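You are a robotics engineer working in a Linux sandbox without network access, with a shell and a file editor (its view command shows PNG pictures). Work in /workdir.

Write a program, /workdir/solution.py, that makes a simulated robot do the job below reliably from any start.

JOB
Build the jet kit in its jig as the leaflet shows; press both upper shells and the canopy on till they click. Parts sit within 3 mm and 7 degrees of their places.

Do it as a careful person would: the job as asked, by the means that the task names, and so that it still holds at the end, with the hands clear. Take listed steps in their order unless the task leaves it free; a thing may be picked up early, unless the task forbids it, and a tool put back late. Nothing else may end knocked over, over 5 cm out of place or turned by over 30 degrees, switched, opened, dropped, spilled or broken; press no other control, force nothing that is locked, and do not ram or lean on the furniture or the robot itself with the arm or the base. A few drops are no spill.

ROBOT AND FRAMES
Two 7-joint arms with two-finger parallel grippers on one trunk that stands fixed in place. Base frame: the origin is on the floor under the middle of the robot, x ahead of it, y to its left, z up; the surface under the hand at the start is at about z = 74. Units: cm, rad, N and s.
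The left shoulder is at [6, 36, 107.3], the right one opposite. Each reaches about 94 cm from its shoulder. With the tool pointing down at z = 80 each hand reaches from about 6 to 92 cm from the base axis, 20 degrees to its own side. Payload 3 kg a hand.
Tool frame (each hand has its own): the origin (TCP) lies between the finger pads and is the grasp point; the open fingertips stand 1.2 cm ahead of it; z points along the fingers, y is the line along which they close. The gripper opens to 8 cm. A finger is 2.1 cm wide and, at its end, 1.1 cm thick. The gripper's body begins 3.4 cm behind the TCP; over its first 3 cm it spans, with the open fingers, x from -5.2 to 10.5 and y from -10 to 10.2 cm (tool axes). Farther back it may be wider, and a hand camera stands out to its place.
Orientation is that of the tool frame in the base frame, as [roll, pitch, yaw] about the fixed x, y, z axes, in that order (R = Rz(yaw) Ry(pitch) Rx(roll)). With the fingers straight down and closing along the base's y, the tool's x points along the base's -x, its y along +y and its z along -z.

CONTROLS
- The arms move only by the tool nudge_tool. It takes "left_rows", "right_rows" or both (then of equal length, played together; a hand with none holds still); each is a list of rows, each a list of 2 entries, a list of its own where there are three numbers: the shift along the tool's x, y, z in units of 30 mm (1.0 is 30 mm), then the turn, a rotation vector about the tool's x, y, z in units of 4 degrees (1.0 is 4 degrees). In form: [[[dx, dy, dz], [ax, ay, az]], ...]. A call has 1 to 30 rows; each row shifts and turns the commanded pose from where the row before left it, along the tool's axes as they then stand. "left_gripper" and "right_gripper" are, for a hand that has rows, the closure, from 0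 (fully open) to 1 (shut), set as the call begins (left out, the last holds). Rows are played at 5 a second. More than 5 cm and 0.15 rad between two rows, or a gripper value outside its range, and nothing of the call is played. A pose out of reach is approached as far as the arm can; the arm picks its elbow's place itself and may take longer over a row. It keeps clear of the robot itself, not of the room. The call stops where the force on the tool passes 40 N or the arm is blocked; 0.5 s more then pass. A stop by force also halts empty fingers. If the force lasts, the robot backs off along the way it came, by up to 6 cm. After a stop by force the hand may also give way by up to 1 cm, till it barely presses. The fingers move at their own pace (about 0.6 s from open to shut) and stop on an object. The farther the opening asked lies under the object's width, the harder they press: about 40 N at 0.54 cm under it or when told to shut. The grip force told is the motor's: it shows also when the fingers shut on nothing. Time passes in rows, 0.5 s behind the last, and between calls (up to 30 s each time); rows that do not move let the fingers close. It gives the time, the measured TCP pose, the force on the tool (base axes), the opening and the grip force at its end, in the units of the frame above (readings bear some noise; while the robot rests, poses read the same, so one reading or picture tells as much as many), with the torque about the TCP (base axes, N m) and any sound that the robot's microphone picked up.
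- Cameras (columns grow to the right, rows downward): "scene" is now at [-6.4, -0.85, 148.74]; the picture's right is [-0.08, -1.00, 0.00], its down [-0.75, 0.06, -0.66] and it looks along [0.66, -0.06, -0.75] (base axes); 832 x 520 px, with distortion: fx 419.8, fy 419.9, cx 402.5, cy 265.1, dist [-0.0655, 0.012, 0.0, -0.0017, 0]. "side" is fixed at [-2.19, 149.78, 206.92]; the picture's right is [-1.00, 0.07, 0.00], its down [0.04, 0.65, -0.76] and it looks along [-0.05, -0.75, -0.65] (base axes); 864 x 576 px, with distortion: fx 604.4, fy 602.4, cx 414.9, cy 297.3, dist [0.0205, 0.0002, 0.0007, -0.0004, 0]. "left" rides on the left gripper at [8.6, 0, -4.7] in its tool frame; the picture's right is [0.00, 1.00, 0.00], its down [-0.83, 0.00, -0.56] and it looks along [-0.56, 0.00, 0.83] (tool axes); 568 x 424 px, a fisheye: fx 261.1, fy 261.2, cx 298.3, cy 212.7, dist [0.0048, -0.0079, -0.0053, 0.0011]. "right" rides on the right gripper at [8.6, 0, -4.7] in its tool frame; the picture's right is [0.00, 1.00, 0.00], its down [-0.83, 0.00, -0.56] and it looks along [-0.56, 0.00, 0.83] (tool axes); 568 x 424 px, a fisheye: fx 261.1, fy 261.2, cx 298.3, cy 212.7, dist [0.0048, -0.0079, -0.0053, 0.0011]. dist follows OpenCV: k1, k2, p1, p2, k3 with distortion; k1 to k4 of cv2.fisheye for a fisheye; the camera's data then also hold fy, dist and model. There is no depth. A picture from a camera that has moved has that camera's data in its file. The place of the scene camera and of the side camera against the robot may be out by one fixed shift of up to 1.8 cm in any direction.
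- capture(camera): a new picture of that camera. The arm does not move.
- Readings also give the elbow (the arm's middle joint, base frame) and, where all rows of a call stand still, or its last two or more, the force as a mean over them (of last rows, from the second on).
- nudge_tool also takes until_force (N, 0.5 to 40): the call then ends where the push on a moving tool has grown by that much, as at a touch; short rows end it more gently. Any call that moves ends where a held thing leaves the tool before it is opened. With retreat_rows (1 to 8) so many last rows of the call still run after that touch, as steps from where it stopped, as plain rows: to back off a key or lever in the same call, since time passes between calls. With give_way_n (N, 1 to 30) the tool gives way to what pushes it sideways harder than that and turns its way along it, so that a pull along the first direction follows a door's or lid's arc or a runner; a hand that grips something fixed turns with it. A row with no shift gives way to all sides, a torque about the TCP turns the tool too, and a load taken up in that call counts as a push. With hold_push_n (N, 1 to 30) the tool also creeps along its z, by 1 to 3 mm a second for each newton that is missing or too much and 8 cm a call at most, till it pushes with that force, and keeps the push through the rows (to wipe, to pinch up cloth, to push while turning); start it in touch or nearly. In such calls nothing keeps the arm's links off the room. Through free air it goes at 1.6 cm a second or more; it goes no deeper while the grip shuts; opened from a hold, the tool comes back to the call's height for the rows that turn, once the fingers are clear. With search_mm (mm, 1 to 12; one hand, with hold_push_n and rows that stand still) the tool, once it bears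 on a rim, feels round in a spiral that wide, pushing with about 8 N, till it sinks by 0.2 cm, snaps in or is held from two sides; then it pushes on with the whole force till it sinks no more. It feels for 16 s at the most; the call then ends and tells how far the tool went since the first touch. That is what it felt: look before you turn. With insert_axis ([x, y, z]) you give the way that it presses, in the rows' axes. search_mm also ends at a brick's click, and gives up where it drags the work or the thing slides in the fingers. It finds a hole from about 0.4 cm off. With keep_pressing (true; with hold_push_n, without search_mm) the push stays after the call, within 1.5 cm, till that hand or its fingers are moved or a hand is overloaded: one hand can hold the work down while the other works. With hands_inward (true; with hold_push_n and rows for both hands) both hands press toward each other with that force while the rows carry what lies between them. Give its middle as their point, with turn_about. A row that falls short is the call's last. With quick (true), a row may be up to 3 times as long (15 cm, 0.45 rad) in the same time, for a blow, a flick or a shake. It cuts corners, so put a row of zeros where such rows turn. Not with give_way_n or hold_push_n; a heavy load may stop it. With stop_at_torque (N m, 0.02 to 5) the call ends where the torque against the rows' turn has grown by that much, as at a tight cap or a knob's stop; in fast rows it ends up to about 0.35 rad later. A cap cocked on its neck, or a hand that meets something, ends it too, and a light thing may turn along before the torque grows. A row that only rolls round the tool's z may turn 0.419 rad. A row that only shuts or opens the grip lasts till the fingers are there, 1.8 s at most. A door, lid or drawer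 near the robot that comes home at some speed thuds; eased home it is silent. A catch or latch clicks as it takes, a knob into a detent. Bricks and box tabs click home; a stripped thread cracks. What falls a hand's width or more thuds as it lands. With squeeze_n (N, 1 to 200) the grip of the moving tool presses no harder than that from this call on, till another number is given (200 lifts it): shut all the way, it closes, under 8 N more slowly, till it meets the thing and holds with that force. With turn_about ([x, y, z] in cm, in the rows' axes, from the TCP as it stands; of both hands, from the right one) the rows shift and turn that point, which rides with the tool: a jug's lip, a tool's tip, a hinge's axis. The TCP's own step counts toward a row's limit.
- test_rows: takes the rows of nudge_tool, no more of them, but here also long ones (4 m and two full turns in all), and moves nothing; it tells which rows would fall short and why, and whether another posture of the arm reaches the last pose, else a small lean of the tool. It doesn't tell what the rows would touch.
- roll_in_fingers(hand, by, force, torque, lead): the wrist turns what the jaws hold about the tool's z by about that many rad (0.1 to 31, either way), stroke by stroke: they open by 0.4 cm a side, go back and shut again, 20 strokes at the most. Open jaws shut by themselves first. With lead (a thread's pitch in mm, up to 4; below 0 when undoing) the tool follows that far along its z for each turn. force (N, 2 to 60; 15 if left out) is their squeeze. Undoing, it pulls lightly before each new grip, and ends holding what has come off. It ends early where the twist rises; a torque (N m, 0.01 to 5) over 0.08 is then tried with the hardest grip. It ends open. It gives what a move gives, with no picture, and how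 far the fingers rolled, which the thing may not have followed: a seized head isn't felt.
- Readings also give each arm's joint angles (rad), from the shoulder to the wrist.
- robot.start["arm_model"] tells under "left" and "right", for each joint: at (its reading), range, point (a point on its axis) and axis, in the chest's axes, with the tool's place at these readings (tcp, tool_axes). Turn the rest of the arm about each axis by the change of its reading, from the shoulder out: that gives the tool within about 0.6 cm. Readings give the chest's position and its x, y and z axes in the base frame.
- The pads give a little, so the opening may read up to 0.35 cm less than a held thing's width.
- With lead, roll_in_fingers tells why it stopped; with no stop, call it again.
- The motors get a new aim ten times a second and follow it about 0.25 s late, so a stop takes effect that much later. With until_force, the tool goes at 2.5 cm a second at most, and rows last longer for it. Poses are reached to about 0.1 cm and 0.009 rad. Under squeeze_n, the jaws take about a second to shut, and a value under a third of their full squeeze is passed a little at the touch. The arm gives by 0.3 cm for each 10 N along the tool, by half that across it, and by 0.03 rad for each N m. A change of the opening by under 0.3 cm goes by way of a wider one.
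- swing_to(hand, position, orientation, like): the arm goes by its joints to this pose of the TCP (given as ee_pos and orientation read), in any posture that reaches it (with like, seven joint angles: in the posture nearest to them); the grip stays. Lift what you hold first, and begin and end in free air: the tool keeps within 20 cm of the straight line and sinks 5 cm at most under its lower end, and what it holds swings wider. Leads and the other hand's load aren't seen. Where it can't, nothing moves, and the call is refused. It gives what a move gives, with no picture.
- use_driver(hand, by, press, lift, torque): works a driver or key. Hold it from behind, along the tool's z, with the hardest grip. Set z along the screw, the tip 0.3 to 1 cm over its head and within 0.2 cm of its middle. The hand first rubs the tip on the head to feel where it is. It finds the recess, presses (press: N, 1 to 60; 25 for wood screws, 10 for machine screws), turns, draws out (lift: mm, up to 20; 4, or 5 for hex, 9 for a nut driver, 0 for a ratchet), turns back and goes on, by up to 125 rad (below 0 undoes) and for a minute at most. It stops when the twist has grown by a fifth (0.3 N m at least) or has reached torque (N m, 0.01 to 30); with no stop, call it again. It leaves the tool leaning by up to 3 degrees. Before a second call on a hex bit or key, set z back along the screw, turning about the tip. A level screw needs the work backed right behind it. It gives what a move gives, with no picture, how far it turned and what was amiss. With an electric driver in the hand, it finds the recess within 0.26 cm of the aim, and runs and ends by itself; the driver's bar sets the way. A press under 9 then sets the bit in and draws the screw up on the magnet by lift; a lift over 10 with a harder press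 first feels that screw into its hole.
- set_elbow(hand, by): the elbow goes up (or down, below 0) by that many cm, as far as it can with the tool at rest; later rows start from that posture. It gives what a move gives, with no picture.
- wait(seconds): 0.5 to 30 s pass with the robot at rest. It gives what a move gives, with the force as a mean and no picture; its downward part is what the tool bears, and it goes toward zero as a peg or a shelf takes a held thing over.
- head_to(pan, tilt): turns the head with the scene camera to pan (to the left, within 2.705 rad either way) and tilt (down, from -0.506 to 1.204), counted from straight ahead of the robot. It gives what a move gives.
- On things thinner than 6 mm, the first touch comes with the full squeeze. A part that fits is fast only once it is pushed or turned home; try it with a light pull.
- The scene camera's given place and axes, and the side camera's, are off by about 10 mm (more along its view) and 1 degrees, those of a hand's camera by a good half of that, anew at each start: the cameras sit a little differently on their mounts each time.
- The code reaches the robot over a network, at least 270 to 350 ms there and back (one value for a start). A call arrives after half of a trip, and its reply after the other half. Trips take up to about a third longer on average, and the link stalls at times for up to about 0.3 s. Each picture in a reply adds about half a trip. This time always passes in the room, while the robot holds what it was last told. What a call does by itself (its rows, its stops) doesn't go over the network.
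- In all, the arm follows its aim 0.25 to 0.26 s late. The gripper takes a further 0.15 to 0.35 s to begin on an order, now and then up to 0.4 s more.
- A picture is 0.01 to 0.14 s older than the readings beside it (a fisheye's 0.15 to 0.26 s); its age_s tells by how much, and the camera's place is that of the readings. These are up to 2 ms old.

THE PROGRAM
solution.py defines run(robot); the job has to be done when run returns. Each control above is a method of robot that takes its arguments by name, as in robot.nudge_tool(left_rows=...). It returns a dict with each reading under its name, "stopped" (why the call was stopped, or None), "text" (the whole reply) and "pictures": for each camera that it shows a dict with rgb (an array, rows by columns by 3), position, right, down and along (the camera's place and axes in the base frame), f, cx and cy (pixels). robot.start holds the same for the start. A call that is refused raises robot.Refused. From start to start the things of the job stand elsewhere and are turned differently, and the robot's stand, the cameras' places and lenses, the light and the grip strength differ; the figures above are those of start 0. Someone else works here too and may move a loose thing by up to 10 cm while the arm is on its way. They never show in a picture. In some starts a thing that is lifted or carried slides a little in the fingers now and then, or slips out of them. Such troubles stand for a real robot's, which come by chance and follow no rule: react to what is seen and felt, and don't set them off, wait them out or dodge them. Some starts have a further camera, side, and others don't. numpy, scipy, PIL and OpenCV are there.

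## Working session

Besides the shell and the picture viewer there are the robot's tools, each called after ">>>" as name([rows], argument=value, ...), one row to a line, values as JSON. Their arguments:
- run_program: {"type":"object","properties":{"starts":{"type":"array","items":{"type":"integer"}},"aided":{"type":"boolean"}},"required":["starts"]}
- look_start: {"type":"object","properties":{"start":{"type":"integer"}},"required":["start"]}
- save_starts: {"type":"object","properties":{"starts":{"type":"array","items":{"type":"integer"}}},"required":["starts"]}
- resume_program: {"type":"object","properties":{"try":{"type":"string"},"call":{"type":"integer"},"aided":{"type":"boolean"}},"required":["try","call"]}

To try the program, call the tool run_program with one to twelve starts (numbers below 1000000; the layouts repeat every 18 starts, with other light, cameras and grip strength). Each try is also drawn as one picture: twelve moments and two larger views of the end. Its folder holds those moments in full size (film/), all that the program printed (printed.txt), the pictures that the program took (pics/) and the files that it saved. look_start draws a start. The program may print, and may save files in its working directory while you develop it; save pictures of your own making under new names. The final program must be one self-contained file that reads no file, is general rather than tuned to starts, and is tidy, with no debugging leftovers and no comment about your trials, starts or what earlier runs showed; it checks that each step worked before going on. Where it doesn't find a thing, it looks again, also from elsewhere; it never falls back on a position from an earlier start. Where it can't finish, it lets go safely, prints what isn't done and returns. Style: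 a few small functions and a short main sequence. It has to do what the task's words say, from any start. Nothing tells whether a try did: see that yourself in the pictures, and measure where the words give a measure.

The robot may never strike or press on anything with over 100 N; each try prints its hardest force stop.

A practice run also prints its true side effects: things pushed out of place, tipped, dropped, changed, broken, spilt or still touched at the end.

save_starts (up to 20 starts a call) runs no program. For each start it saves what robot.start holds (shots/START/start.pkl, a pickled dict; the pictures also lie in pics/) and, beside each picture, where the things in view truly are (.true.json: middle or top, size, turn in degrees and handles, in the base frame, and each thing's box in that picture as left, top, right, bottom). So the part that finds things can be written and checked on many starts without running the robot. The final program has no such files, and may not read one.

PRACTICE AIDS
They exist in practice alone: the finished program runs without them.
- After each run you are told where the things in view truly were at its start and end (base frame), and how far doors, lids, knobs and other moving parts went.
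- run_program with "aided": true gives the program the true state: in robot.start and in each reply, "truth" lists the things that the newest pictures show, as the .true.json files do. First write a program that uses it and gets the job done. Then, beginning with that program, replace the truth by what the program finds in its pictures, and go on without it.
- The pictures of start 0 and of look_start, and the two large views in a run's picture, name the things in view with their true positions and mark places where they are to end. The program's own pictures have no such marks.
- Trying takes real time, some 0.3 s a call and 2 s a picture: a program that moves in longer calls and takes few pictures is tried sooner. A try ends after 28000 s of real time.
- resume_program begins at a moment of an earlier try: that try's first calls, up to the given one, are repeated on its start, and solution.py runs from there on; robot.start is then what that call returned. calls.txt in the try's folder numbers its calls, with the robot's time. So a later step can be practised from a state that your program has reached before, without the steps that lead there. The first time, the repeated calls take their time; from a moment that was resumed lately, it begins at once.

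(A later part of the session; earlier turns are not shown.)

View /workdir/v/a.png

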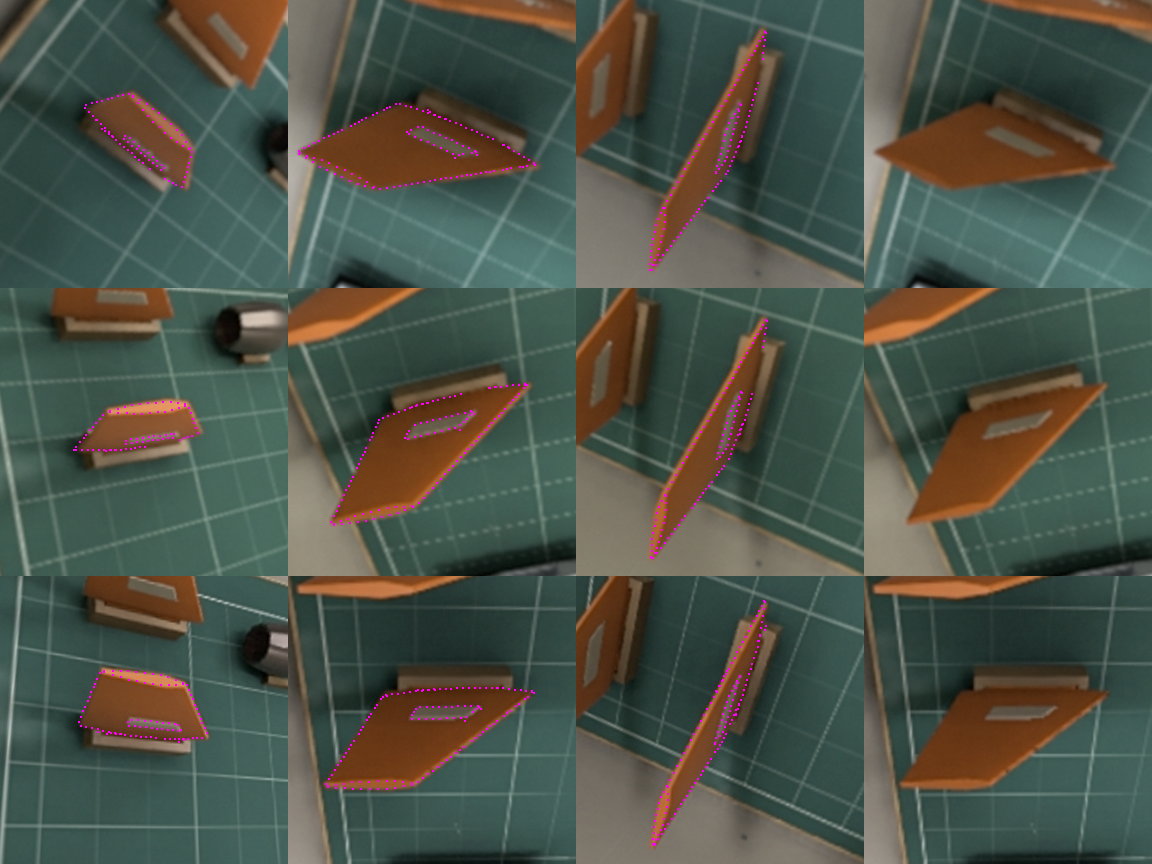

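```bash
cd /workdir; wc -l src/*.py dev/debug.py; cat src/a_base.py src/b_shapes.py src/c_pic.py
```

```text
    75 src/a_base.py
   290 src/b_shapes.py
   217 src/c_pic.py
   134 src/d_arm.py
    65 src/e_fit.py
   202 src/f_find.py
   127 src/g_kit.py
   186 src/h_bench.py
   216 src/i_look.py
   120 src/j_plan.py
   141 src/k_act.py
   168 src/m_main.py
    78 dev/debug.py
  2019 total
"""Build the swing-wing trainer kit in its jig.

The hand cameras are calibrated on the grid of the cutting mat. Each part is found by matching its
shape to pictures, gripped where the hand has room both at the part and at its place, measured again
in the fingers, eased in by touch, and looked at afterwards. Lengths are in cm, angles in degrees.
A part's frame has x aft, y to starboard and z up; the jet's and the mat's have z = 0 on the mat.
"""
import itertools
from dataclasses import dataclass
from functools import cache, cached_property

import cv2
import numpy as np
from numpy.linalg import inv, norm
from scipy.spatial import ConvexHull, KDTree
from scipy.spatial.transform import Rotation

cv2.setNumThreads(1)


class Trouble(Exception):
    """A step did not work out."""


# ---------------------------------------------------------------- poses

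@cache
def turn(x=0, y=0, z=0):
    return Rotation.from_euler("xyz", (x, y, z), degrees=True).as_matrix()


def pose(at=(0, 0, 0), axes=np.eye(3)):
    result = np.eye(4)
    result[:3, :3], result[:3, 3] = axes, at
    return result


def twist(step):
    """The pose for a shift and a rotation vector (rad)."""
    return pose(step[:3], Rotation.from_rotvec(step[3:]).as_matrix())


def difference(start, end):
    """The shift and rotation vector that lead from one pose to another, in the axes of the first."""
    step = inv(start) @ end
    return np.r_[step[:3, 3], Rotation.from_matrix(step[:3, :3]).as_rotvec()]


def shifted(frame, by):
    return pose(frame[:3, 3] + by, frame[:3, :3])


def between(start, end, count):
    step = difference(start, end)
    return [start @ twist(step * share) for share in np.linspace(0, 1, count + 1)[1:]]


def moved(frame, points):
    return np.asarray(points) @ frame[:3, :3].T + frame[:3, 3]


def unit(vectors):
    return vectors / (norm(vectors, axis=-1, keepdims=True) + 1e-12)


def dot(a, b):
    return np.einsum("...i,...i", a, b)


def lattice(*axes):
    return np.stack(np.meshgrid(*axes, indexing="ij"), -1).astype(float)


UP = np.array([0.0, 0.0, 1.0])
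FINGERS_DOWN = turn(y=180)


# ---------------------------------------------------------------- shapes

def loft(rings, paint, capped=True):
    """A body through rings of points, as corners and painted faces; paint may differ from ring to ring."""
    rings = np.array(rings, float)
    count, size = rings.shape[:2]
    paints = [paint] * count if isinstance(paint, str) else paint
    faces = [([i * size + j, i * size + (j + 1) % size, (i + 1) * size + (j + 1) % size, (i + 1) * size + j], paints[i])
             for i in range(count - 1) for j in range(size)]
    if capped:
        faces += [(list(range(size)), paints[0]), (list(range((count - 1) * size, count * size)), paints[-1])]
    return rings.reshape(-1, 3), faces


def oblong(x, y, length, width, z):
    return [(x + a * length / 2, y + b * width / 2, z) for a, b in ((-1, -1), (1, -1), (1, 1), (-1, 1))]


def block(x, y, length, width, bottom, top, paint):
    return loft([oblong(x, y, length, width, z) for z in (bottom, top)], paint)


def pocket(x, y, outer, inner, bottom, top, paint, floor=None):
    return loft([oblong(x, y, *outer, bottom), oblong(x, y, *outer, top), oblong(x, y, *inner, top),
                 oblong(x, y, *inner, floor or bottom)], paint, capped=False)


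def plate(outline, half_width, paint):
    return loft([[(x, y, z) for x, z in outline] for y in (-half_width, half_width)], paint)


def turned(profile, paint, y=0, z=0):
    angles = np.arange(20) * np.pi / 10
    return loft([np.c_[np.full(20, x), y + r * np.cos(angles), z + r * np.sin(angles)] for x, r in profile], paint)


def arch(x, half_width, height, roundness, base=0, sweep=(0, 180), count=13):
    angles = np.radians(np.linspace(*sweep, count))
    return [(x, half_width * np.sign(c) * abs(c) ** roundness, base + height * abs(s) ** roundness)
            for c, s in zip(np.cos(angles), np.sin(angles))]


def aerofoil(lead, trail, half_thickness):
    return [(lead + u * (trail - lead), v * half_thickness)
            for u, v in ((0, 0), (.27, 1), (.65, 1), (1, 0), (.65, -1), (.27, -1))]


def mirrored(bodies):
    return [(corners * (1, -1, 1), faces) for corners, faces in bodies]


def both_sides(*bodies):
    return list(bodies) + mirrored(bodies)


def hidden(points, eye, triangles):
    """Which points have a triangle between them and the eye."""
    a, b, c = (triangles - eye).astype(np.float32).transpose(1, 0, 2)
    rays, normal = (points - eye).astype(np.float32), np.cross(b - a, c - a)
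    depth = dot(normal, a)
    covered = rays @ (normal * np.sign(depth)[:, None]).T * .996 > np.abs(depth)
    for start, end in ((a, b), (b, c), (c, a)):
        covered &= rays @ (np.cross(start, end - start) * np.sign(depth)[:, None]).T > 0
    return covered.any(1)


class Shape:
    """Bodies as triangles, as points along their edges and as painted points on their skin."""

    def __init__(self, bodies, spacing=.2):
        polygons = [(corners[face], paint) for corners, faces in bodies for face, paint in faces]
        self.triangles = np.array([(p[0], p[i], p[i + 1]) for p, _ in polygons for i in range(1, len(p) - 1)])
        self.corners = np.vstack([corners for corners, _ in bodies])
        self.sample_skin([paint for p, paint in polygons for _ in p[2:]], 1.5 * spacing)
        self.sample_edges(bodies, spacing)
        self.centre = self.skin.mean(0)
        self.radius = norm(self.corners - self.centre, axis=1).max()
        self.cloud = np.vstack([self.skin, self.edges[::2]])

    def sample_skin(self, paints, spacing):
        a, b, c = self.triangles.transpose(1, 0, 2)
        normals = np.cross(b - a, c - a)
        area = np.cumsum(norm(normals, axis=1)) / 2
        which = np.searchsorted(area, np.arange(spacing ** 2 / 2, area[-1], spacing ** 2))
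        shares = np.outer(np.arange(len(which)), (.7549, .5698)) % 1
        shares = np.where(shares.sum(1, keepdims=True) > 1, 1 - shares, shares)
        self.skin = a[which] + shares[:, :1] * (b - a)[which] + shares[:, 1:] * (c - a)[which]
        self.normals, self.paints = unit(normals[which]), np.array([PAINTS.index(paint) for paint in paints])[which]

    def sample_edges(self, bodies, spacing):
        rows = []
        for corners, faces in bodies:
            beside = {}
            for face, paint in faces:
                for ends in zip(face, face[1:] + face[:1]):
                    beside.setdefault(tuple(sorted(ends)), []).append((corners[face].mean(0), paint))
            for (i, j), sides in beside.items():
                length, along = norm(corners[j] - corners[i]), unit(corners[j] - corners[i])
                flanks = np.array([sides[0][0], sides[-1][0]]) - corners[i]
                flanks = unit(flanks - np.outer(flanks @ along, along))
                sharp = flanks[0] @ flanks[1] > -.8 or sides[0][1] != sides[-1][1]
                count = max(1, round(length / spacing)) * (length > .06)
                rows += [(*(corners[i] + along * length * (k + .5) / count), *along, *flanks.ravel(), length / count, sharp)
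                         for k in range(count)]
        self.edges, self.along, self.flank, self.other_flank, rest = np.split(np.array(rows), [3, 6, 9, 12], 1)
        self.lengths, self.sharp = rest[:, 0], rest[:, 1] > 0

    def outline(self, eye):
        """Which edge points lie on a contour as seen from the eye."""
        across = np.cross(self.edges - eye, self.along)
        return dot(across, self.flank) * dot(across, self.other_flank) > 0

    def in_sight(self, points, where, picture, others):
        """Which of its points a picture shows; others are triangles of things that may be in the way."""
        seen = picture.shows(picture.project(moved(where, points))) if len(points) else np.zeros(0, bool)
        eye, others = moved(inv(where), picture.eye), moved(inv(where), others)
        seen[seen] = ~hidden(points[seen], eye, np.concatenate([self.triangles, others]))
        return seen

    def visible_edges(self, where, picture, others):
        """Edge points in sight, about three pixels apart, with their directions and how surely each shows."""
        eye = moved(inv(where), picture.eye)
        contour, offsets = self.outline(eye), self.edges - eye
        angles = self.lengths * norm(np.cross(self.along, unit(offsets)), axis=1) / norm(offsets, axis=1)
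        chosen = np.flatnonzero(np.diff(np.cumsum(angles * picture.focal[0] * (contour | self.sharp)) // 3, prepend=0))
        chosen = chosen[self.in_sight(self.edges[chosen], where, picture, others)]
        return self.edges[chosen], self.along[chosen], np.where(contour[chosen], 1, .6)


# Log brightness, log red/green and log blue/green under a standard light, and how much each of them varies.
TONES = {"mat": (4.31, -.40, -.12, .3, .08, .04), "table": (5.05, .05, -.11, .18, .02, .025),
         "grey": (5.1, -.045, 0, .35, .035, .03), "white": (5.2, .01, -.06, .25, .03, .03),
         "cream": (5.34, .03, -.14, .22, .03, .04), "black": (3.7, -.02, -.05, .5, .09, .09),
         "olive": (4.3, -.15, -.45, .55, .07, .16), "orange": (4.6, .52, -.55, .4, .17, .22),
         "steel": (4.85, 0, -.08, .6, .07, .06), "brass": (4.3, .31, -.56, .45, .09, .15),
         "iron": (4.1, .06, -.07, .45, .08, .09), "glass": (4.75, -.11, .01, .25, .05, .03),
         "wood": (4.7, .2, -.4, .4, .08, .12), "khaki": (4.19, -.03, -.27, .42, .05, .09),
         "yellow": (4.83, .12, -.54, .3, .07, .15)}
PAINTS = list(TONES)
DECK = 2.6


def hull_bodies():
    def deck(*stations):
        return loft([[(x, -w, DECK - .55), (x, w, DECK - .55), (x, w, DECK + .02), (x, -w, DECK + .02)]
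                     for x, w in stations], "white")

    def seat(x, y, length, width, height):
        return pocket(x, y, (length + .3, width + .3), (length, width), DECK + .02, DECK + .02 + height, "white")

    def bulkhead(ends, half_width, height, roundness):
        return loft([arch(x, half_width, height, roundness, DECK) + [(x, -half_width, 2.05), (x, half_width, 2.05)]
                     for x in ends], "grey")

    return [deck((-10.07, 1.73), (-8, 1.95), (-4.1, 1.95)), deck((-4.21, 4.31), (15, 4.31), (18.59, 3.85)),
            seat(-8.59, 0, 1.8, 1.95, .36), seat(-4.01, 0, 6.15, 2.78, .35), seat(5.39, 0, 2.93, 2.93, .45),
            seat(16.65, 0, 2.55, 2.55, .3), bulkhead((-10.41, -10.05), 1.72, 2.4, .6), bulkhead((18.59, 19), 3.71, 2.64, .4),
            turned([(-12.02, .55), (-11.82, .7), (-10.45, .7)], "white", 0, 3.4),
            *both_sides(seat(-1.91, 3.09, 3.75, 1.66, .27), seat(11, 1.7, 6.75, 2.15, .68),
                        turned([(20.5, .45), (20.3, .6), (19, .6)], "white", 1.7, 3.87))]


def fixture_bodies():
    """The jig and the rests, in the mat's frame."""
    jig = both_sides(block(-6.55, 2.25, 1.7, .55, 0, 2.4, "wood"), block(-4.7, 3.4, .8, 1.45, 0, 2.4, "wood"),
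                     *(block(x, 4.67, 1.7, .6, 0, 2.4, "wood") for x in (-.55, 12.45)))
    rails = [block(x, y + side * offset, length, width, 0, height, "wood")
             for x, y, length, offset, width, height in
             ((11.2, -11, 5.2, 1.15, .25, .5), (21, -11, 5.2, 1.15, .25, .5), (28.6, -12.47, 1.6, 1.28, .25, .5),
              (34.4, -12.47, 1.6, 1.28, .25, .5), (41.4, -8.15, 4, .4, .4, .9), (41.4, -12.95, 4, .4, .4, .9),
              (-16.6, -13.03, 1.6, 1.75, .3, .8)) for side in (-1, 1)]
    bars = [block(x, y, 6.4, .8, 0, 1.3, "black") for x, y in ((30.3, 6), (30.3, 11.8), (40.3, 7.6), (40.3, 1.7))]
    return jig + rails + bars + [block(19.45, 0, .85, 3.2, 0, 2.4, "wood")]


def tub_bodies():
    return [block(0, 0, 5.91, 2.5, 0, .18, "olive")] + [
        body for x in (-1.4, 1.4) for body in (pocket(x, 0, (2.68, 2.58), (1.71, 1.63), .18, 1.57, "olive", .35),
                                               block(x - 1.05, 0, .31, 1.94, 1.57, 2.14, "iron"),
                                               *both_sides(block(x + .1, 1.08, 1.2, .25, 1.57, 1.6, "iron")))]


def seat_bodies():
    return [plate([(.12, 1.3), (.12, 2.52), (.67, 2.52), (.67, 0), (-.67, 0), (-.67, 1.3)], .68, "black"),
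            plate([(-.65, 1.3), (.12, 1.3), (.12, 2.46), (0, 2.46), (0, 1.41), (-.65, 1.41)], .53, "khaki"),
            block(.34, 0, .64, .89, 2.52, 3.02, "black"), block(-.05, 0, .14, .63, 2.88, 3.02, "yellow")]


def intake_bodies():
    return [plate([(-1.79, 0), (1.79, 0), (1.79, 2.33), (-2.67, 2.17), (-1.79, .4)], .735, "grey"),
            *both_sides(block(-1.41, .74, .3, .02, .74, 2.18, "orange"))]


def spar_bodies():
    bar = [[(x * width / 2, y, z) for x, z in ((-1, .76), (1, .76), (1, 1.17), (-1, 1.17))]
           for y, width in ((1.4, 2.23), (7.8, 2.23), (8.2, 1.7))]
    return [block(0, 0, 2.8, 2.8, 0, 2.35, "cream"), *both_sides(loft(bar, "cream"))]


def tailplane_bodies():
    def blade(stations, paint):
        return loft([[(lead, y, .7 - t), (trail, y, .7 - t), (trail, y, .7 + t), (lead, y, .7 + t)]
                     for y, lead, trail, t in stations], paint)
    return [block(0, 0, 2.39, 2.39, 0, 1.82, "grey"),
            *both_sides(blade([(1.2, -1.4, 1.41, .15), (4.43, -1.4, 1.41, .15)], "grey"),
                        blade([(4.43, -1.4, 1.93, .14), (8.58, 1.8, 3.88, .08), (9.5, 2.5, 4.31, .07)], ["grey", "orange"]))]


def front_shell_bodies():
    nose = ((-5.2, 1.8, 2.36), (-3.8, 1.85, 2.49), (-2.51, 1.92, 2.63))
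    cheek = [arch(x, w, h, .53, 0, (0, 78), 7) + [(x, .8, h - .4), (x, w - .55, h - .5), (x, w - .55, 0)] for x, w, h in nose]
    wall = [[(x, y, z) for y, z in ((1.93, 0), (1.92, 1), (1.88, 1.8), (1.77, 2.33), (1.37, 2.33), (1.37, 0))]
            for x in (-2.51, 4.19)]
    panel = [[(x, -.8, h - .4), (x, -.8, h - .03), (x, 0, h), (x, .8, h - .03), (x, .8, h - .4)] for x, _, h in nose[::2]]
    return [loft(panel, "iron"), loft([arch(4.19, 1.93, 2.65, .53, count=17), arch(5.14, 1.93, 2.8, .53, count=17)], "grey"),
            *both_sides(loft(cheek, "grey"), loft(wall, "grey"), block(.9, 1.91, 5, .06, .83, 1.1, "orange"))]


def rear_shell_bodies():
    def half_width(x):
        return np.interp(x, (14.6, 18.15), (4.29, 3.85))

    def roof(x, height):
        inner = half_width(x) - 1
        rise = np.degrees(np.arcsin((1.5 / height) ** (1 / .37)))
        return arch(x, half_width(x), height, .37, 0, (rise, 180 - rise), 11) + [
            (x, -inner, 1.5), (x, -inner, 2.4), (x, inner, 2.4), (x, inner, 1.5)]

    skirts = [loft([[(x, half_width(x) - d, z) for d, z in ((0, low), (.05, 1.5), (1, 1.5), (1, low))] for x in ends], "grey")
              for *ends, low in ((0, 3.87, 0), (3.87, 6.15, 1.3), (6.15, 14.8, 0), (14.8, 18.15, .9))]
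    spine = [arch(x, w, h, .54, 2.6, count=11)
             for x, w, h in ((0, 1.2, 1.54), (3, 1.2, 1.52), (6, 1.15, 1.3), (9.5, 1, 1.05), (13.6, .55, .36))]
    return [loft([roof(0, 2.8), roof(14.6, 2.77), roof(18.15, 2.65)], "grey"), loft(spine, "grey"),
            *both_sides(*skirts, pocket(15.28, 2.62, (3.72, .85), (3.35, .47), 2.4, 3.61, "grey", 2.8))]


def canopy_bodies():
    stations = ((-3.28, .7), (-3.15, .8), (-2.12, 1.66), (-1.99, 1.7), (0, 1.82), (.13, 1.82), (2.2, 1.75), (3.17, 1.42), (3.3, 1.39))
    paints = ["iron", "glass", "iron", "glass", "iron", "glass", "glass", "iron"]
    return [loft([arch(x, 1.57, height, .57) for x, height in stations], paints)]


def fin_bodies():
    blade = [[(x, y, z) for x, y in aerofoil(lead, trail, t)] for lead, trail, t, z in ((-2.59, 2.63, .2, .93), (1.55, 3.82, .12, 5.82))]
    return [loft(blade, "orange"), block(0, 0, 3.1, .34, 0, .93, "orange"),
            plate([(-.53, 2.23), (1.49, 2.23), (1.75, 2.97), (.05, 2.97)], .21, "white")]


def wing_bodies():
    stations = ((0, -3.5, 3.93, .42), (10.41, 2.1, 5.74, .19), (11.41, 2.64, 5.91, .17))
    return [loft([[(x, y, z) for x, z in aerofoil(lead, trail, t)] for y, lead, trail, t in stations], ["grey", "orange"])]


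def engine_bodies():
    profile = [(-3.32, .82), (-3.07, 1), (-1.2, 1), (-1.15, .9), (-.45, .9), (.2, 1), (3.04, 1), (3.32, .85)]
    return [turned(profile, ["steel"] * 3 + ["brass"] * 4)]


def nozzle_bodies():
    return [turned([(1.5, .66), (0, .66), (0, 1.12), (1.08, 1.15), (2.59, .9), (2.59, .85), (1.6, .7)], "iron")]


def nose_bodies():
    return [turned([(-1.5, .75), (0, .75), (0, 1.7), (-1.1, 1.64), (-2.2, 1.46), (-3.3, 1.11), (-4.4, .64), (-5.1, .24),
                    (-5.4, .04)], "black")]


SHAPES = {
    "hull": Shape(hull_bodies(), .3), "fixtures": Shape(fixture_bodies(), .3),
    "ballast": Shape([block(0, 0, 1.54, 1.73, 0, 1.51, "steel")], .12), "tub": Shape(tub_bodies()),
    "seat": Shape(seat_bodies(), .12), "intake": Shape(intake_bodies(), .15), "engine": Shape(engine_bodies()),
    "tailplane": Shape(tailplane_bodies(), .25), "spar": Shape(spar_bodies(), .25),
    "front shell": Shape(front_shell_bodies(), .25), "rear shell": Shape(rear_shell_bodies(), .35),
    "fin": Shape(fin_bodies()), "canopy": Shape(canopy_bodies()), "nozzle": Shape(nozzle_bodies(), .15),
    "nose cone": Shape(nose_bodies()),
    "starboard wing": Shape(wing_bodies(), .25), "port wing": Shape(mirrored(wing_bodies()), .25)}



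ROUND = ("engine", "nozzle", "nose cone")


@cache
def symmetries(kind):
    """The turns that leave a part as it was, other than the roll of a round one."""
    flips = {"ballast": [(0, 0, 180), (180, 0, 0), (0, 180, 0)], "spar": [(0, 0, 180)]}.get(kind, [])
    middle = pose((0, 0, SHAPES[kind].corners[:, 2].max() / 2))
    return [np.eye(4)] + [middle @ pose(axes=turn(*flip)) @ inv(middle) for flip in flips]


# ---------------------------------------------------------------- pictures

MAT_CORNERS = np.array([(-37.0, -17.0), (47.0, 17.0)])
MAT_THICKNESS = 1.0
TABLE_CORNERS = np.array([(-61.0, -20.8), (70.5, 40.0)])
GRID_CROSSING = np.array([1.0, .99])
GRID_PITCH = np.array([1.9905, 1.978])
GRID_HEIGHT = 0.045
FINGER = np.array([((-1.05, inner, back), (1.05, outer, front)) for front, back, inner, outer in
                   ((1.25, .3, 0, 1.12), (.3, -.6, 0, 1.4), (-.6, -1.4, .05, 1.9), (-1.4, -3.4, .7, 2.7))])
TONE_LOW, TONE_STEP, TONE_COUNT = np.array([2.5, -.8, -1.2]), np.array([.1, .015, .015]), (36, 120, 110)


def given_camera(shot):
    axes = np.column_stack([shot["right"], shot["down"], shot["along"]])
    return pose(shot["position"], Rotation.from_matrix(axes).as_matrix())


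class Picture:
    """A picture and the camera that took it; a hand camera sits where its arm's calibration says."""

    tone_rows = None

    def __init__(self, shot, arm=None):
        self.rgb, self.arm, self.given = shot["rgb"], arm, given_camera(shot)
        self.focal, self.centre = np.array([shot["f"], shot.get("fy", shot["f"])]), np.array([shot["cx"], shot["cy"]])
        self.dist, self.fisheye = np.array(shot.get("dist", [0] * 5), float), shot.get("model") == "fisheye"
        if arm:
            self.tool, self.gap = self.given @ inv(arm.given_mount), arm.gap

    @property
    def camera(self):
        return self.tool @ self.arm.mount if self.arm else self.given

    @property
    def eye(self):
        return self.camera[:3, 3]

    def project(self, points):
        local, k = moved(inv(self.camera), points), self.dist
        across = np.hypot(local[..., 0], local[..., 1]) + 1e-9
        angle = np.arctan2(across, local[..., 2])
        if self.fisheye:
            radius = angle * np.polyval([k[3], k[2], k[1], k[0], 1], angle ** 2)
        else:
            radius = np.tan(np.minimum(angle, 1.0))
            radius = radius * np.polyval([k[4], k[1], k[0], 1], radius ** 2)
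        return (self.centre + self.focal * local[..., :2] * (radius / across)[..., None]).astype(np.float32)

    def sample(self, image, pixels):
        flat = pixels.reshape(len(pixels), -1, 2).astype(np.float32)
        return cv2.remap(image, flat, None, cv2.INTER_LINEAR).reshape(pixels.shape[:-1] + image.shape[2:])

    def plan_view(self, frame, xs, ys, z=0.0):
        """The picture as it lies on a level of a frame, indexed by x and y, and where it shows that level."""
        points = moved(frame, lattice(xs, ys, [z])[:, :, 0])
        pixels = self.project(points)
        return self.sample(self.rgb, pixels).astype(np.float32), self.shows(pixels)

    def shows(self, pixels):
        return self.sample(self.open_view, pixels) == 255

    @cached_property
    def open_view(self):
        """The pixels that show the room rather than the gripper or the rim of the lens."""
        mask = np.full(self.rgb.shape[:2], 255, np.uint8)
        if self.arm:
            mask[norm(lattice(*map(np.arange, mask.shape)) - self.centre[::-1], axis=-1) > self.focal[0]] = 0
            palm = self.project(moved(self.tool, [(2.2, y, -3.3) for y in np.linspace(-10, 10, 11)]))
            cv2.fillPoly(mask, [np.int32([(0, palm[0, 1]), *palm, (999, palm[-1, 1]), (999, 999), (0, 999)])], 0)
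            for pixels in self.project(moved(self.tool, box_corners(finger_boxes(self.gap, self.gap)) * (.8, 1, 1))):
                cv2.fillConvexPoly(mask, cv2.convexHull(pixels.round().astype(np.int32)), 0)
        return cv2.erode(mask, np.ones((5, 5), np.uint8), borderValue=0)

    @cached_property
    def plain(self):
        """The picture with the mat's thin grid lines taken out."""
        opened = cv2.morphologyEx(self.rgb, cv2.MORPH_OPEN, cv2.getStructuringElement(cv2.MORPH_ELLIPSE, (5, 5)))
        on_mat = cv2.erode(is_mat(opened).astype(np.uint8), np.ones((3, 3), np.uint8))
        return np.where(on_mat[..., None] > 0, opened, self.rgb)

    def tones(self, mat):
        """Each pixel's row in the table of tones, under the standard light."""
        if self.tone_rows is None:
            red, green, blue = np.moveaxis(np.log(cv2.blur(self.plain, (2, 2)) + np.float32(2)) + lighting(self, mat), -1, 0)
            steps = (np.dstack([(red + green + blue) / 3, red - green, blue - green]) - TONE_LOW) / TONE_STEP
            self.tone_rows = np.ravel_multi_index(steps.round().astype(int).T, TONE_COUNT, mode="clip").T.astype(np.int32)
        return self.tone_rows


@cache
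def odds_table():
    """For each tone and paint, from 0 to 255: how much better that paint explains it than bare ground or chance."""
    seen = np.float32(TONE_LOW + TONE_STEP * lattice(*map(np.arange, TONE_COUNT)).reshape(-1, 3))
    density = np.column_stack([(1 + (((seen - tone[:3]) / tone[3:]) ** 2).sum(1) / 5) ** -4 / tone[3:].prod()
                               for tone in np.float32(list(TONES.values()))])
    rivals = np.column_stack([density[:, 2:].max(1)] * 2 + [density[:, :2].max(1)] * (len(PAINTS) - 2))
    return np.uint8(255 * density / (density + rivals / 3 + 8))


def within(corners, points, margin=0.0):
    return ((points[..., :2] > corners[0] + margin) & (points[..., :2] < corners[1] - margin)).all(-1)


def lighting(picture, mat):
    """What to add to a picture's log colours so that mat and table look as they do under a standard light."""
    eye, span = moved(inv(mat), picture.eye), np.arange(-25, 25, .7)
    spots = lattice(eye[0] + span, eye[1] + span)
    view, shown = picture.plan_view(mat, eye[0] + span, eye[1] + span, -.3)
    on_mat = shown & within(MAT_CORNERS, spots, 1) & is_mat(view)
    on_table = shown & within(TABLE_CORNERS, spots, 1) & ~within(MAT_CORNERS, spots, -1) & (spots[..., 1] < 19)
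    ratios = np.vstack([(57, 88, 78) / (view[on_mat] + 2), (170, 160, 144) / (view[on_table] + 2)])
    return np.median(np.log(ratios), axis=0) if len(ratios) > 20 else np.zeros(3)


def box_corners(boxes):
    """The corners of boxes that are given by their lowest and highest ones."""
    return boxes[:, list(itertools.product((0, 1), repeat=3)), (0, 1, 2)]


def finger_boxes(closed, opened):
    """All that the fingers sweep between two openings, as boxes in the tool's frame."""
    one = FINGER + np.array([(0, closed / 2, 0), (0, opened / 2, 0)])
    return np.concatenate([one, np.sort(one * (1, -1, 1), axis=1)])


def is_mat(rgb):
    red, green, blue = np.moveaxis(rgb.astype(np.float32), -1, 0)
    return (green > 1.2 * red + 3) & (green > .9 * blue) & (blue > 1.05 * red)


def mat_outline(pictures, guess, cell):
    """The frame of the mat, from the green in a plan view about a guessed frame."""
    xs, ys = np.arange(-75, 85, cell), np.arange(-55, 55, cell)
    green, seen = np.zeros((2, len(xs), len(ys)), np.float32)
    for picture in pictures:
        view, shown = picture.plan_view(guess, xs, ys)
        green += is_mat(cv2.blur(view, (3, 3))) & shown
        seen += shown
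    mask = cv2.morphologyEx((green > .5 * seen).astype(np.uint8), cv2.MORPH_OPEN, np.ones((3, 3)))
    mask = cv2.morphologyEx(mask, cv2.MORPH_CLOSE, np.ones((int(3 / cell) | 1,) * 2))
    outlines = cv2.findContours(mask, cv2.RETR_EXTERNAL, cv2.CHAIN_APPROX_NONE)[0]
    if not outlines:
        return None
    corners = cv2.boxPoints(cv2.minAreaRect(max(outlines, key=cv2.contourArea)))[:, ::-1] * cell + (xs[0], ys[0])
    short, long = sorted(np.diff(corners[:3], axis=0), key=norm)
    if np.abs(np.array([norm(long), norm(short)]) / np.ptp(MAT_CORNERS, axis=0) - 1).max() > .15:
        return None
    middle = pose((*corners.mean(0), 0), turn(z=np.degrees(np.arctan(long[1] / long[0]))))
    return guess @ middle @ pose((*-MAT_CORNERS.mean(0), 0))


def grid_marks(picture, mat, per_cm=16):
    """Rays (in the camera's axes) to points on the mat's grid lines, and the mat axis that each line crosses."""
    eye = moved(inv(mat), picture.eye)
    span = np.arange(-.8, .8, 1 / per_cm / eye[2]) * eye[2]
    view, shown = picture.plan_view(mat, eye[0] + span, eye[1] + span, GRID_HEIGHT)
    green, level = (is_mat(cv2.blur(view, (9, 9))) & shown).astype(np.uint8), np.log(view.mean(2) + 10)
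    points, crossed = [], []
    for axis, (plain, image) in enumerate([(green.T, level.T), (green, level)]):
        plain = cv2.erode(plain, np.ones((21, 9), np.uint8), borderValue=0)[::per_cm] > 0
        image = cv2.blur(image, (1, 17))[::per_cm]
        ridge = cv2.GaussianBlur(image, (9, 1), 1) - cv2.GaussianBlur(image, (21, 1), 3)
        row, column = np.nonzero(plain & (ridge > .012) & (ridge == cv2.dilate(ridge, np.ones((1, 25)))))
        before, at, after = (ridge[row, column + k] for k in (-1, 0, 1))
        across, along = span[column] + (before - after) / (before - 2 * at + after) / 2 / per_cm, span[row * per_cm]
        points.append(np.c_[(along, across) if axis else (across, along)] + eye[:2])
        crossed += [axis] * len(row)
    points = np.c_[np.vstack(points), np.full(len(crossed), GRID_HEIGHT)]
    return unit(moved(inv(picture.camera) @ mat, points)), np.array(crossed, int)


def grid_equations(pictures, marks, mat):
    """For all marks: where they fall across their lines, and how that varies with the mount and the mat."""
    rows = []
    for picture, (rays, axis) in zip(pictures, marks):
        camera, each = inv(mat) @ picture.camera, np.arange(len(axis))
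        rays = rays @ camera[:3, :3].T
        reach = rays * ((GRID_HEIGHT - camera[2, 3]) / rays[:, 2])[:, None]
        hits, across = camera[:3, 3] + reach, np.eye(3)[axis]
        slope = across - np.outer(rays[each, axis] / rays[:, 2], UP)
        pixel = norm(reach, axis=1) * norm(slope, axis=1) / picture.focal[0]
        rows.append(np.c_[axis, hits[each, axis], pixel, slope @ camera[:3, :3], np.cross(reach, slope) @ camera[:3, :3],
                          -across[:, :2], -np.cross(hits, across)[:, 2]])
    rows = np.vstack(rows)
    return rows[:, 0].astype(int), rows[:, 1], rows[:, 2], rows[:, 3:]


def grid_step(axis, place, pixel, slope, spread):
    """The change that brings the marks onto their nearest lines, and how many pixels they now miss them by."""
    miss = ((place / GRID_PITCH[axis] + .5) % 1 - .5) * GRID_PITCH[axis] / pixel
    weight = (1 + (miss / spread) ** 2) ** -.5
    return -np.linalg.lstsq(slope * (weight / pixel)[:, None], miss * weight, rcond=None)[0], np.median(np.abs(miss))


def calibrate(arm, pictures, mat):
    """Correct a hand camera's mount till the grid lines in all its pictures agree; gives the grid's frame."""
    marks = [grid_marks(picture, mat) for picture in pictures]
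    axis, place, _, slope = (column[::5] for column in grid_equations(pictures, marks, mat))
    if len(axis) < 100:
        raise Trouble("the mat's grid cannot be seen")
    shifts = lattice(np.arange(-2, 2.1, .25), np.arange(-2, 2.1, .25), np.arange(-3, 3.1, .3)).reshape(-1, 3)
    phases = np.array([[np.exp(2j * np.pi / GRID_PITCH[k] * (place + slope[:, :3] @ shift)[axis == k]).mean()
                        for k in (0, 1)] for shift in shifts])
    best = np.abs(phases).sum(1).argmax()
    arm.mount = arm.mount @ pose(shifts[best])
    grid = mat @ pose((*np.angle(phases[best]) / 2 / np.pi * GRID_PITCH, 0))
    for count, spread in enumerate([5, 4, 3, 2, 1.5, 1, .7, .5, .5, .5, .5]):
        if count == 7:
            marks = [grid_marks(picture, grid) for picture in pictures]
        step, miss = grid_step(*grid_equations(pictures, marks, grid), spread)
        arm.mount, grid = arm.mount @ twist(step[:6]), grid @ twist([*step[6:8], 0, 0, 0, step[8]])
    if miss > .6:
        raise Trouble(f"the {arm.side} camera does not agree with the mat's grid")
    return grid
```

```bash
cd /workdir; cat src/d_arm.py src/e_fit.py
```

```text
# ---------------------------------------------------------------- arms

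STILL = [[0, 0, 0], [0, 0, 0]]
FULL_OPENING = 8.0
PALM = np.array([((-2.1, -10.2, -11), (2.1, 10.2, -3.4)), ((-5.3, -1.6, -11), (0, 1.6, -4.4)),
                 ((0, -1.5, -8.5), (11, 1.5, -4.8)), ((-4.4, -4.4, -24), (4.4, 4.4, -9))])


class Arm:
    """One arm with its gripper and its hand camera."""

    def __init__(self, robot, side):
        self.robot, self.side = robot, side
        self.model = {key: np.array(value, float) for key, value in robot.start["arm_model"][side].items()}
        self.chest = pose(robot.start["chest position"], np.transpose(robot.start["chest axes"]))
        self.shoulder = moved(self.chest, self.model["point"][0])
        self.parking = pose(self.shoulder + (36, 0, 30), turn(y=150))
        self.load = self.held = self.imprint = self.plan = None
        self.clicked, self.mishaps = False, []
        self.read(robot.start)
        self.aim = self.tool
        self.given_mount = inv(self.tool) @ given_camera(robot.start["pictures"][side])
        self.mount = self.given_mount

    def read(self, reply):
        def value(name):
            return np.array(reply[f"{self.side}_{name}"], float)
        self.tool = pose(value("ee_pos"), turn(*np.degrees(value("orientation"))))
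        self.joints, self.gap, self.force = value("joint angles"), float(value("finger_gap")), value("force")
        self.stopped, self.fell_short = reply["stopped"], "out of reach" in reply["text"]
        self.clicked |= any(line.startswith("heard") and "snap" in line for line in reply["text"].splitlines())

    def chain(self, joints):
        """Tool poses, joint points and joint axes for rows of joint angles."""
        frames, points, axes = np.tile(self.chest, (len(joints), 1, 1)), [], []
        for axis, point, angle in zip(unit(self.model["axis"]), self.model["point"], (joints - self.model["at"]).T):
            points.append(frames[:, :3] @ np.r_[point, 1])
            axes.append(frames[:, :3, :3] @ axis)
            step = np.tile(np.eye(4), (len(joints), 1, 1))
            step[:, :3, :3] = Rotation.from_rotvec(angle[:, None] * axis).as_matrix()
            step[:, :3, 3] = point - step[:, :3, :3] @ point
            frames = frames @ step
        return frames @ pose(self.model["tcp"], self.model["tool_axes"].T), np.stack(points, 1), np.stack(axes, 1)

    def postures(self, tools):
        """Elbow-up joint angles for tool poses, and how strained each is (infinite if out of reach)."""
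        tools = np.array(tools)
        low, high = self.model["range"].T + [[.15], [-.15]]
        low[3] = .7
        out = tools[:, :3, 3] - 21 * tools[:, :3, 2] - self.shoulder
        joints = np.tile([0, .4, 0, 1.7, 0, 1, (low[6] + high[6]) / 2], (len(tools), 1))
        joints[:, 0] = np.arctan2(out[:, 1], out[:, 0]) * self.model["axis"][0, 2]
        now, _, axes = self.chain(joints)
        joints[:, 6] += dot(axes[:, 6], Rotation.from_matrix(tools[:, :3, :3] @ now[:, :3, :3].mT).as_rotvec())
        for damping in np.geomspace(100, .01, 14):
            upright = np.diag([0, 0, .02, 0, .002, 0, 0]) * (damping > .05)
            joints = np.clip(joints, low, high)
            now, points, axes = self.chain(joints)
            error = np.c_[tools[:, :3, 3] - now[:, :3, 3],
                          30 * Rotation.from_matrix(tools[:, :3, :3] @ now[:, :3, :3].mT).as_rotvec()]
            slope = np.concatenate([np.cross(axes, now[:, None, :3, 3] - points), 30 * axes], 2)
            step = np.linalg.solve(slope @ slope.mT + upright + damping * np.eye(7),
                                   slope @ error[..., None] - (joints @ upright)[..., None])[..., 0]
            joints = joints + np.clip(step, -.4, .4)
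        room = np.minimum(joints - low, high - joints)
        strain = (np.clip(1 - room / .4, 0, None) ** 2).sum(1) + .3 * joints[:, 2] ** 2
        for tool in self.mishaps:
            strain += 1.5 * ((norm((tools - tool)[:, :3, 3], axis=1) < 7) & (norm((tools - tool)[:, :3, :3], axis=(1, 2)) < .6))
        return joints, np.where((norm(error, axis=1) < .05) & (room.min(1) > -.01) & self.off_robot(tools), strain, np.inf)

    def off_robot(self, tools):
        """For which tool poses the hand keeps off the robot's platform and the columns under its shoulders."""
        frames, shoulder = inv(self.chest) @ tools, self.model["point"][0]
        x, y, z = np.moveaxis(frames[:, :3, :3] @ box_corners(PALM).reshape(-1, 3).T + frames[:, :3, 3:], 1, 0)
        return ~((x < 22) & (z < -30) | (np.hypot(x - shoulder[0], np.abs(y) - abs(shoulder[1])) < 14) & (z < 12)).any(1)

    def play(self, rows, opening=None, **options):
        if opening is not None:
            options[f"{self.side}_gripper"] = float(np.clip(1 - opening / FULL_OPENING, 0, 1))
        self.read(self.robot.nudge_tool(**{f"{self.side}_rows": rows}, **options))

    def follow(self, path, rest=1, **options):
        """Take the tool through these poses, a row each; False if it was stopped or fell short on the way."""
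        path = path or [self.aim]
        steps = [difference(a, b) for a, b in zip([self.aim] + path, path)]
        rows = [[(step[:3] / 3).tolist(), (np.degrees(step[3:]) / 4).tolist()] for step in steps] + [STILL] * rest
        for first in range(0, len(rows), 30):
            self.play(rows[first:first + 30], **options)
            if self.stopped or self.fell_short:
                self.aim = self.tool
                return False
        self.aim = path[-1]
        return True

    def glide(self, target, stride=4.0, **options):
        step = difference(self.aim, target)
        count = int(max(norm(step[:3]) / stride, norm(step[3:]) / .13)) + 1
        return self.follow(between(self.aim, target, count), **options)

    def home_in(self, target, radius=0.0):
        """Take the tool to a pose close by, and work off what the joints fall short."""
        self.glide(target, stride=1.5)
        for _ in range(4):
            error = difference(self.tool, target)
            if self.stopped or norm(error[:3]) + radius * norm(error[3:]) < .05 + .004 * radius or norm(error[:3]) > .7:
                break
            self.follow([self.aim @ twist(error)])
        if self.stopped or norm(difference(self.tool, target)[:3]) > .4:
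            raise Trouble(f"the {self.side} hand cannot get to its place")

    def feel(self, shift, force, stride=.15):
        """Move by a shift till something resists with that force; True if something did."""
        self.glide(shifted(self.aim, shift), stride, rest=0, until_force=force)
        return bool(self.stopped)

    def set_fingers(self, opening, **options):
        self.play([STILL] * 3, opening, **options)

    def swing(self, target):
        """Go by the joints to a pose in free air."""
        (joints,), _ = self.postures([target])
        try:
            self.read(self.robot.swing_to(hand=self.side, position=target[:3, 3].tolist(), like=joints.tolist(),
                                          orientation=Rotation.from_matrix(target[:3, :3]).as_euler("xyz").tolist()))
        except self.robot.Refused:
            return False
        arrived = not self.stopped and norm((target - self.tool)[:3, 3]) < .7
        self.aim = target if arrived else self.tool
        return arrived

    def picture(self):
        return Picture(self.robot.capture(camera=self.side)["pictures"][self.side], self)


# ---------------------------------------------------------------- matching shapes to pictures

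NOTHING = np.zeros((0, 3, 3))


def edges_beside(picture, points, along, reach):
    """Across each edge point: pixels per cm of shift, and the offsets and strengths of the picture's edges."""
    pixels = picture.project(points[:, None] + np.vstack([np.zeros(3), .05 * np.eye(3)]))
    slope = (pixels[:, 1:] - pixels[:, :1]) / .05
    tangent = unit(np.einsum("ni,nij->nj", along, slope))
    normal, steps = tangent[:, ::-1] * (-1, 1), np.arange(-reach - 1, reach + 1.1, .5)
    line = pixels[:, :1] + normal[:, None] * steps[:, None]
    profile = sum(picture.sample(picture.plain, line + k * tangent[:, None]).astype(np.float32) for k in (-1, 0, 1)) / 3
    change = norm(profile[:, 2:] - profile[:, :-2], axis=2) / (profile.mean((1, 2))[:, None] + 25)
    before, at, after = change[:, :-2], change[:, 1:-1], change[:, 2:]
    peak = (at >= before) & (at > after)
    offsets = steps[2:-2] + peak * .25 * (before - after) / np.minimum(before - 2 * at + after, -1e-9)
    return dot(slope, normal[:, None]), offsets, peak * at ** 2 / (at ** 2 + .12 ** 2)


def refine(shape, guess, pictures, spread, axes=np.eye(3), reaches=(7, 4, 2), others=NOTHING):
    """Move a shape till its edges lie on those in the pictures; gives the pose and the share of edges found.

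    spread says how far the guess may be out along (cm) and about (degrees) the given axes.
    """
    where, total, support = guess, np.zeros(6), 0
    stiffness = np.diag(4 / np.r_[spread[:3], np.radians(spread[3:])] ** 2)
    for reach in reaches:
        pivot, parts = pose(moved(where, shape.centre), axes), []
        for picture in pictures:
            points, along, weight = shape.visible_edges(where, picture, others)
            if len(points):
                points = moved(where, points)
                slope, offsets, strength = edges_beside(picture, points, along @ where[:3, :3].T, reach)
                parts.append((np.c_[slope @ axes, np.cross(points - pivot[:3, 3], slope) @ axes], offsets, strength, weight))
        if not parts:
            return guess, 0
        slope, offsets, strength, weight = map(np.concatenate, zip(*parts))
        step = np.zeros(6)
        for blur in np.geomspace(.45 * reach, .7, 8):
            pull = strength * np.exp(-.5 * ((offsets - (slope @ step)[:, None]) / blur) ** 2)
            found = pull.sum(1)
            weighted = slope.T * weight / (found + .15)
            step = np.linalg.solve(weighted * found @ slope + stiffness, weighted @ dot(pull, offsets) - stiffness @ total)
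        where, total = pivot @ twist(step) @ inv(pivot) @ where, total + step
        support = np.average(np.minimum(found, 1), weights=weight)
    return where, support


class Imprint:
    """The edges of a held part just as one picture shows them; it serves as the part's shape in later pictures."""

    def __init__(self, shape, where, picture):
        self.seen, self.support = refine(shape, where, [picture], (.08, .04, .04, 1, 1, 1), picture.tool[:3, :3], (4, 2))
        points, along, _ = shape.visible_edges(self.seen, picture, NOTHING)
        points, along = moved(self.seen, points), along @ self.seen[:3, :3].T
        slope, offsets, strength = edges_beside(picture, points, along, 2)
        best = np.arange(len(points)), (strength * np.exp(-offsets ** 2 / 12)).argmax(1)
        points, plain = points + slope * (offsets[best] / dot(slope, slope))[:, None], strength[best] > .25
        self.centre, self.edges, self.along = shape.centre, moved(inv(where), points[plain]), along[plain] @ where[:3, :3]

    def visible_edges(self, *_):
        return self.edges, self.along, np.ones(len(self.edges))
```

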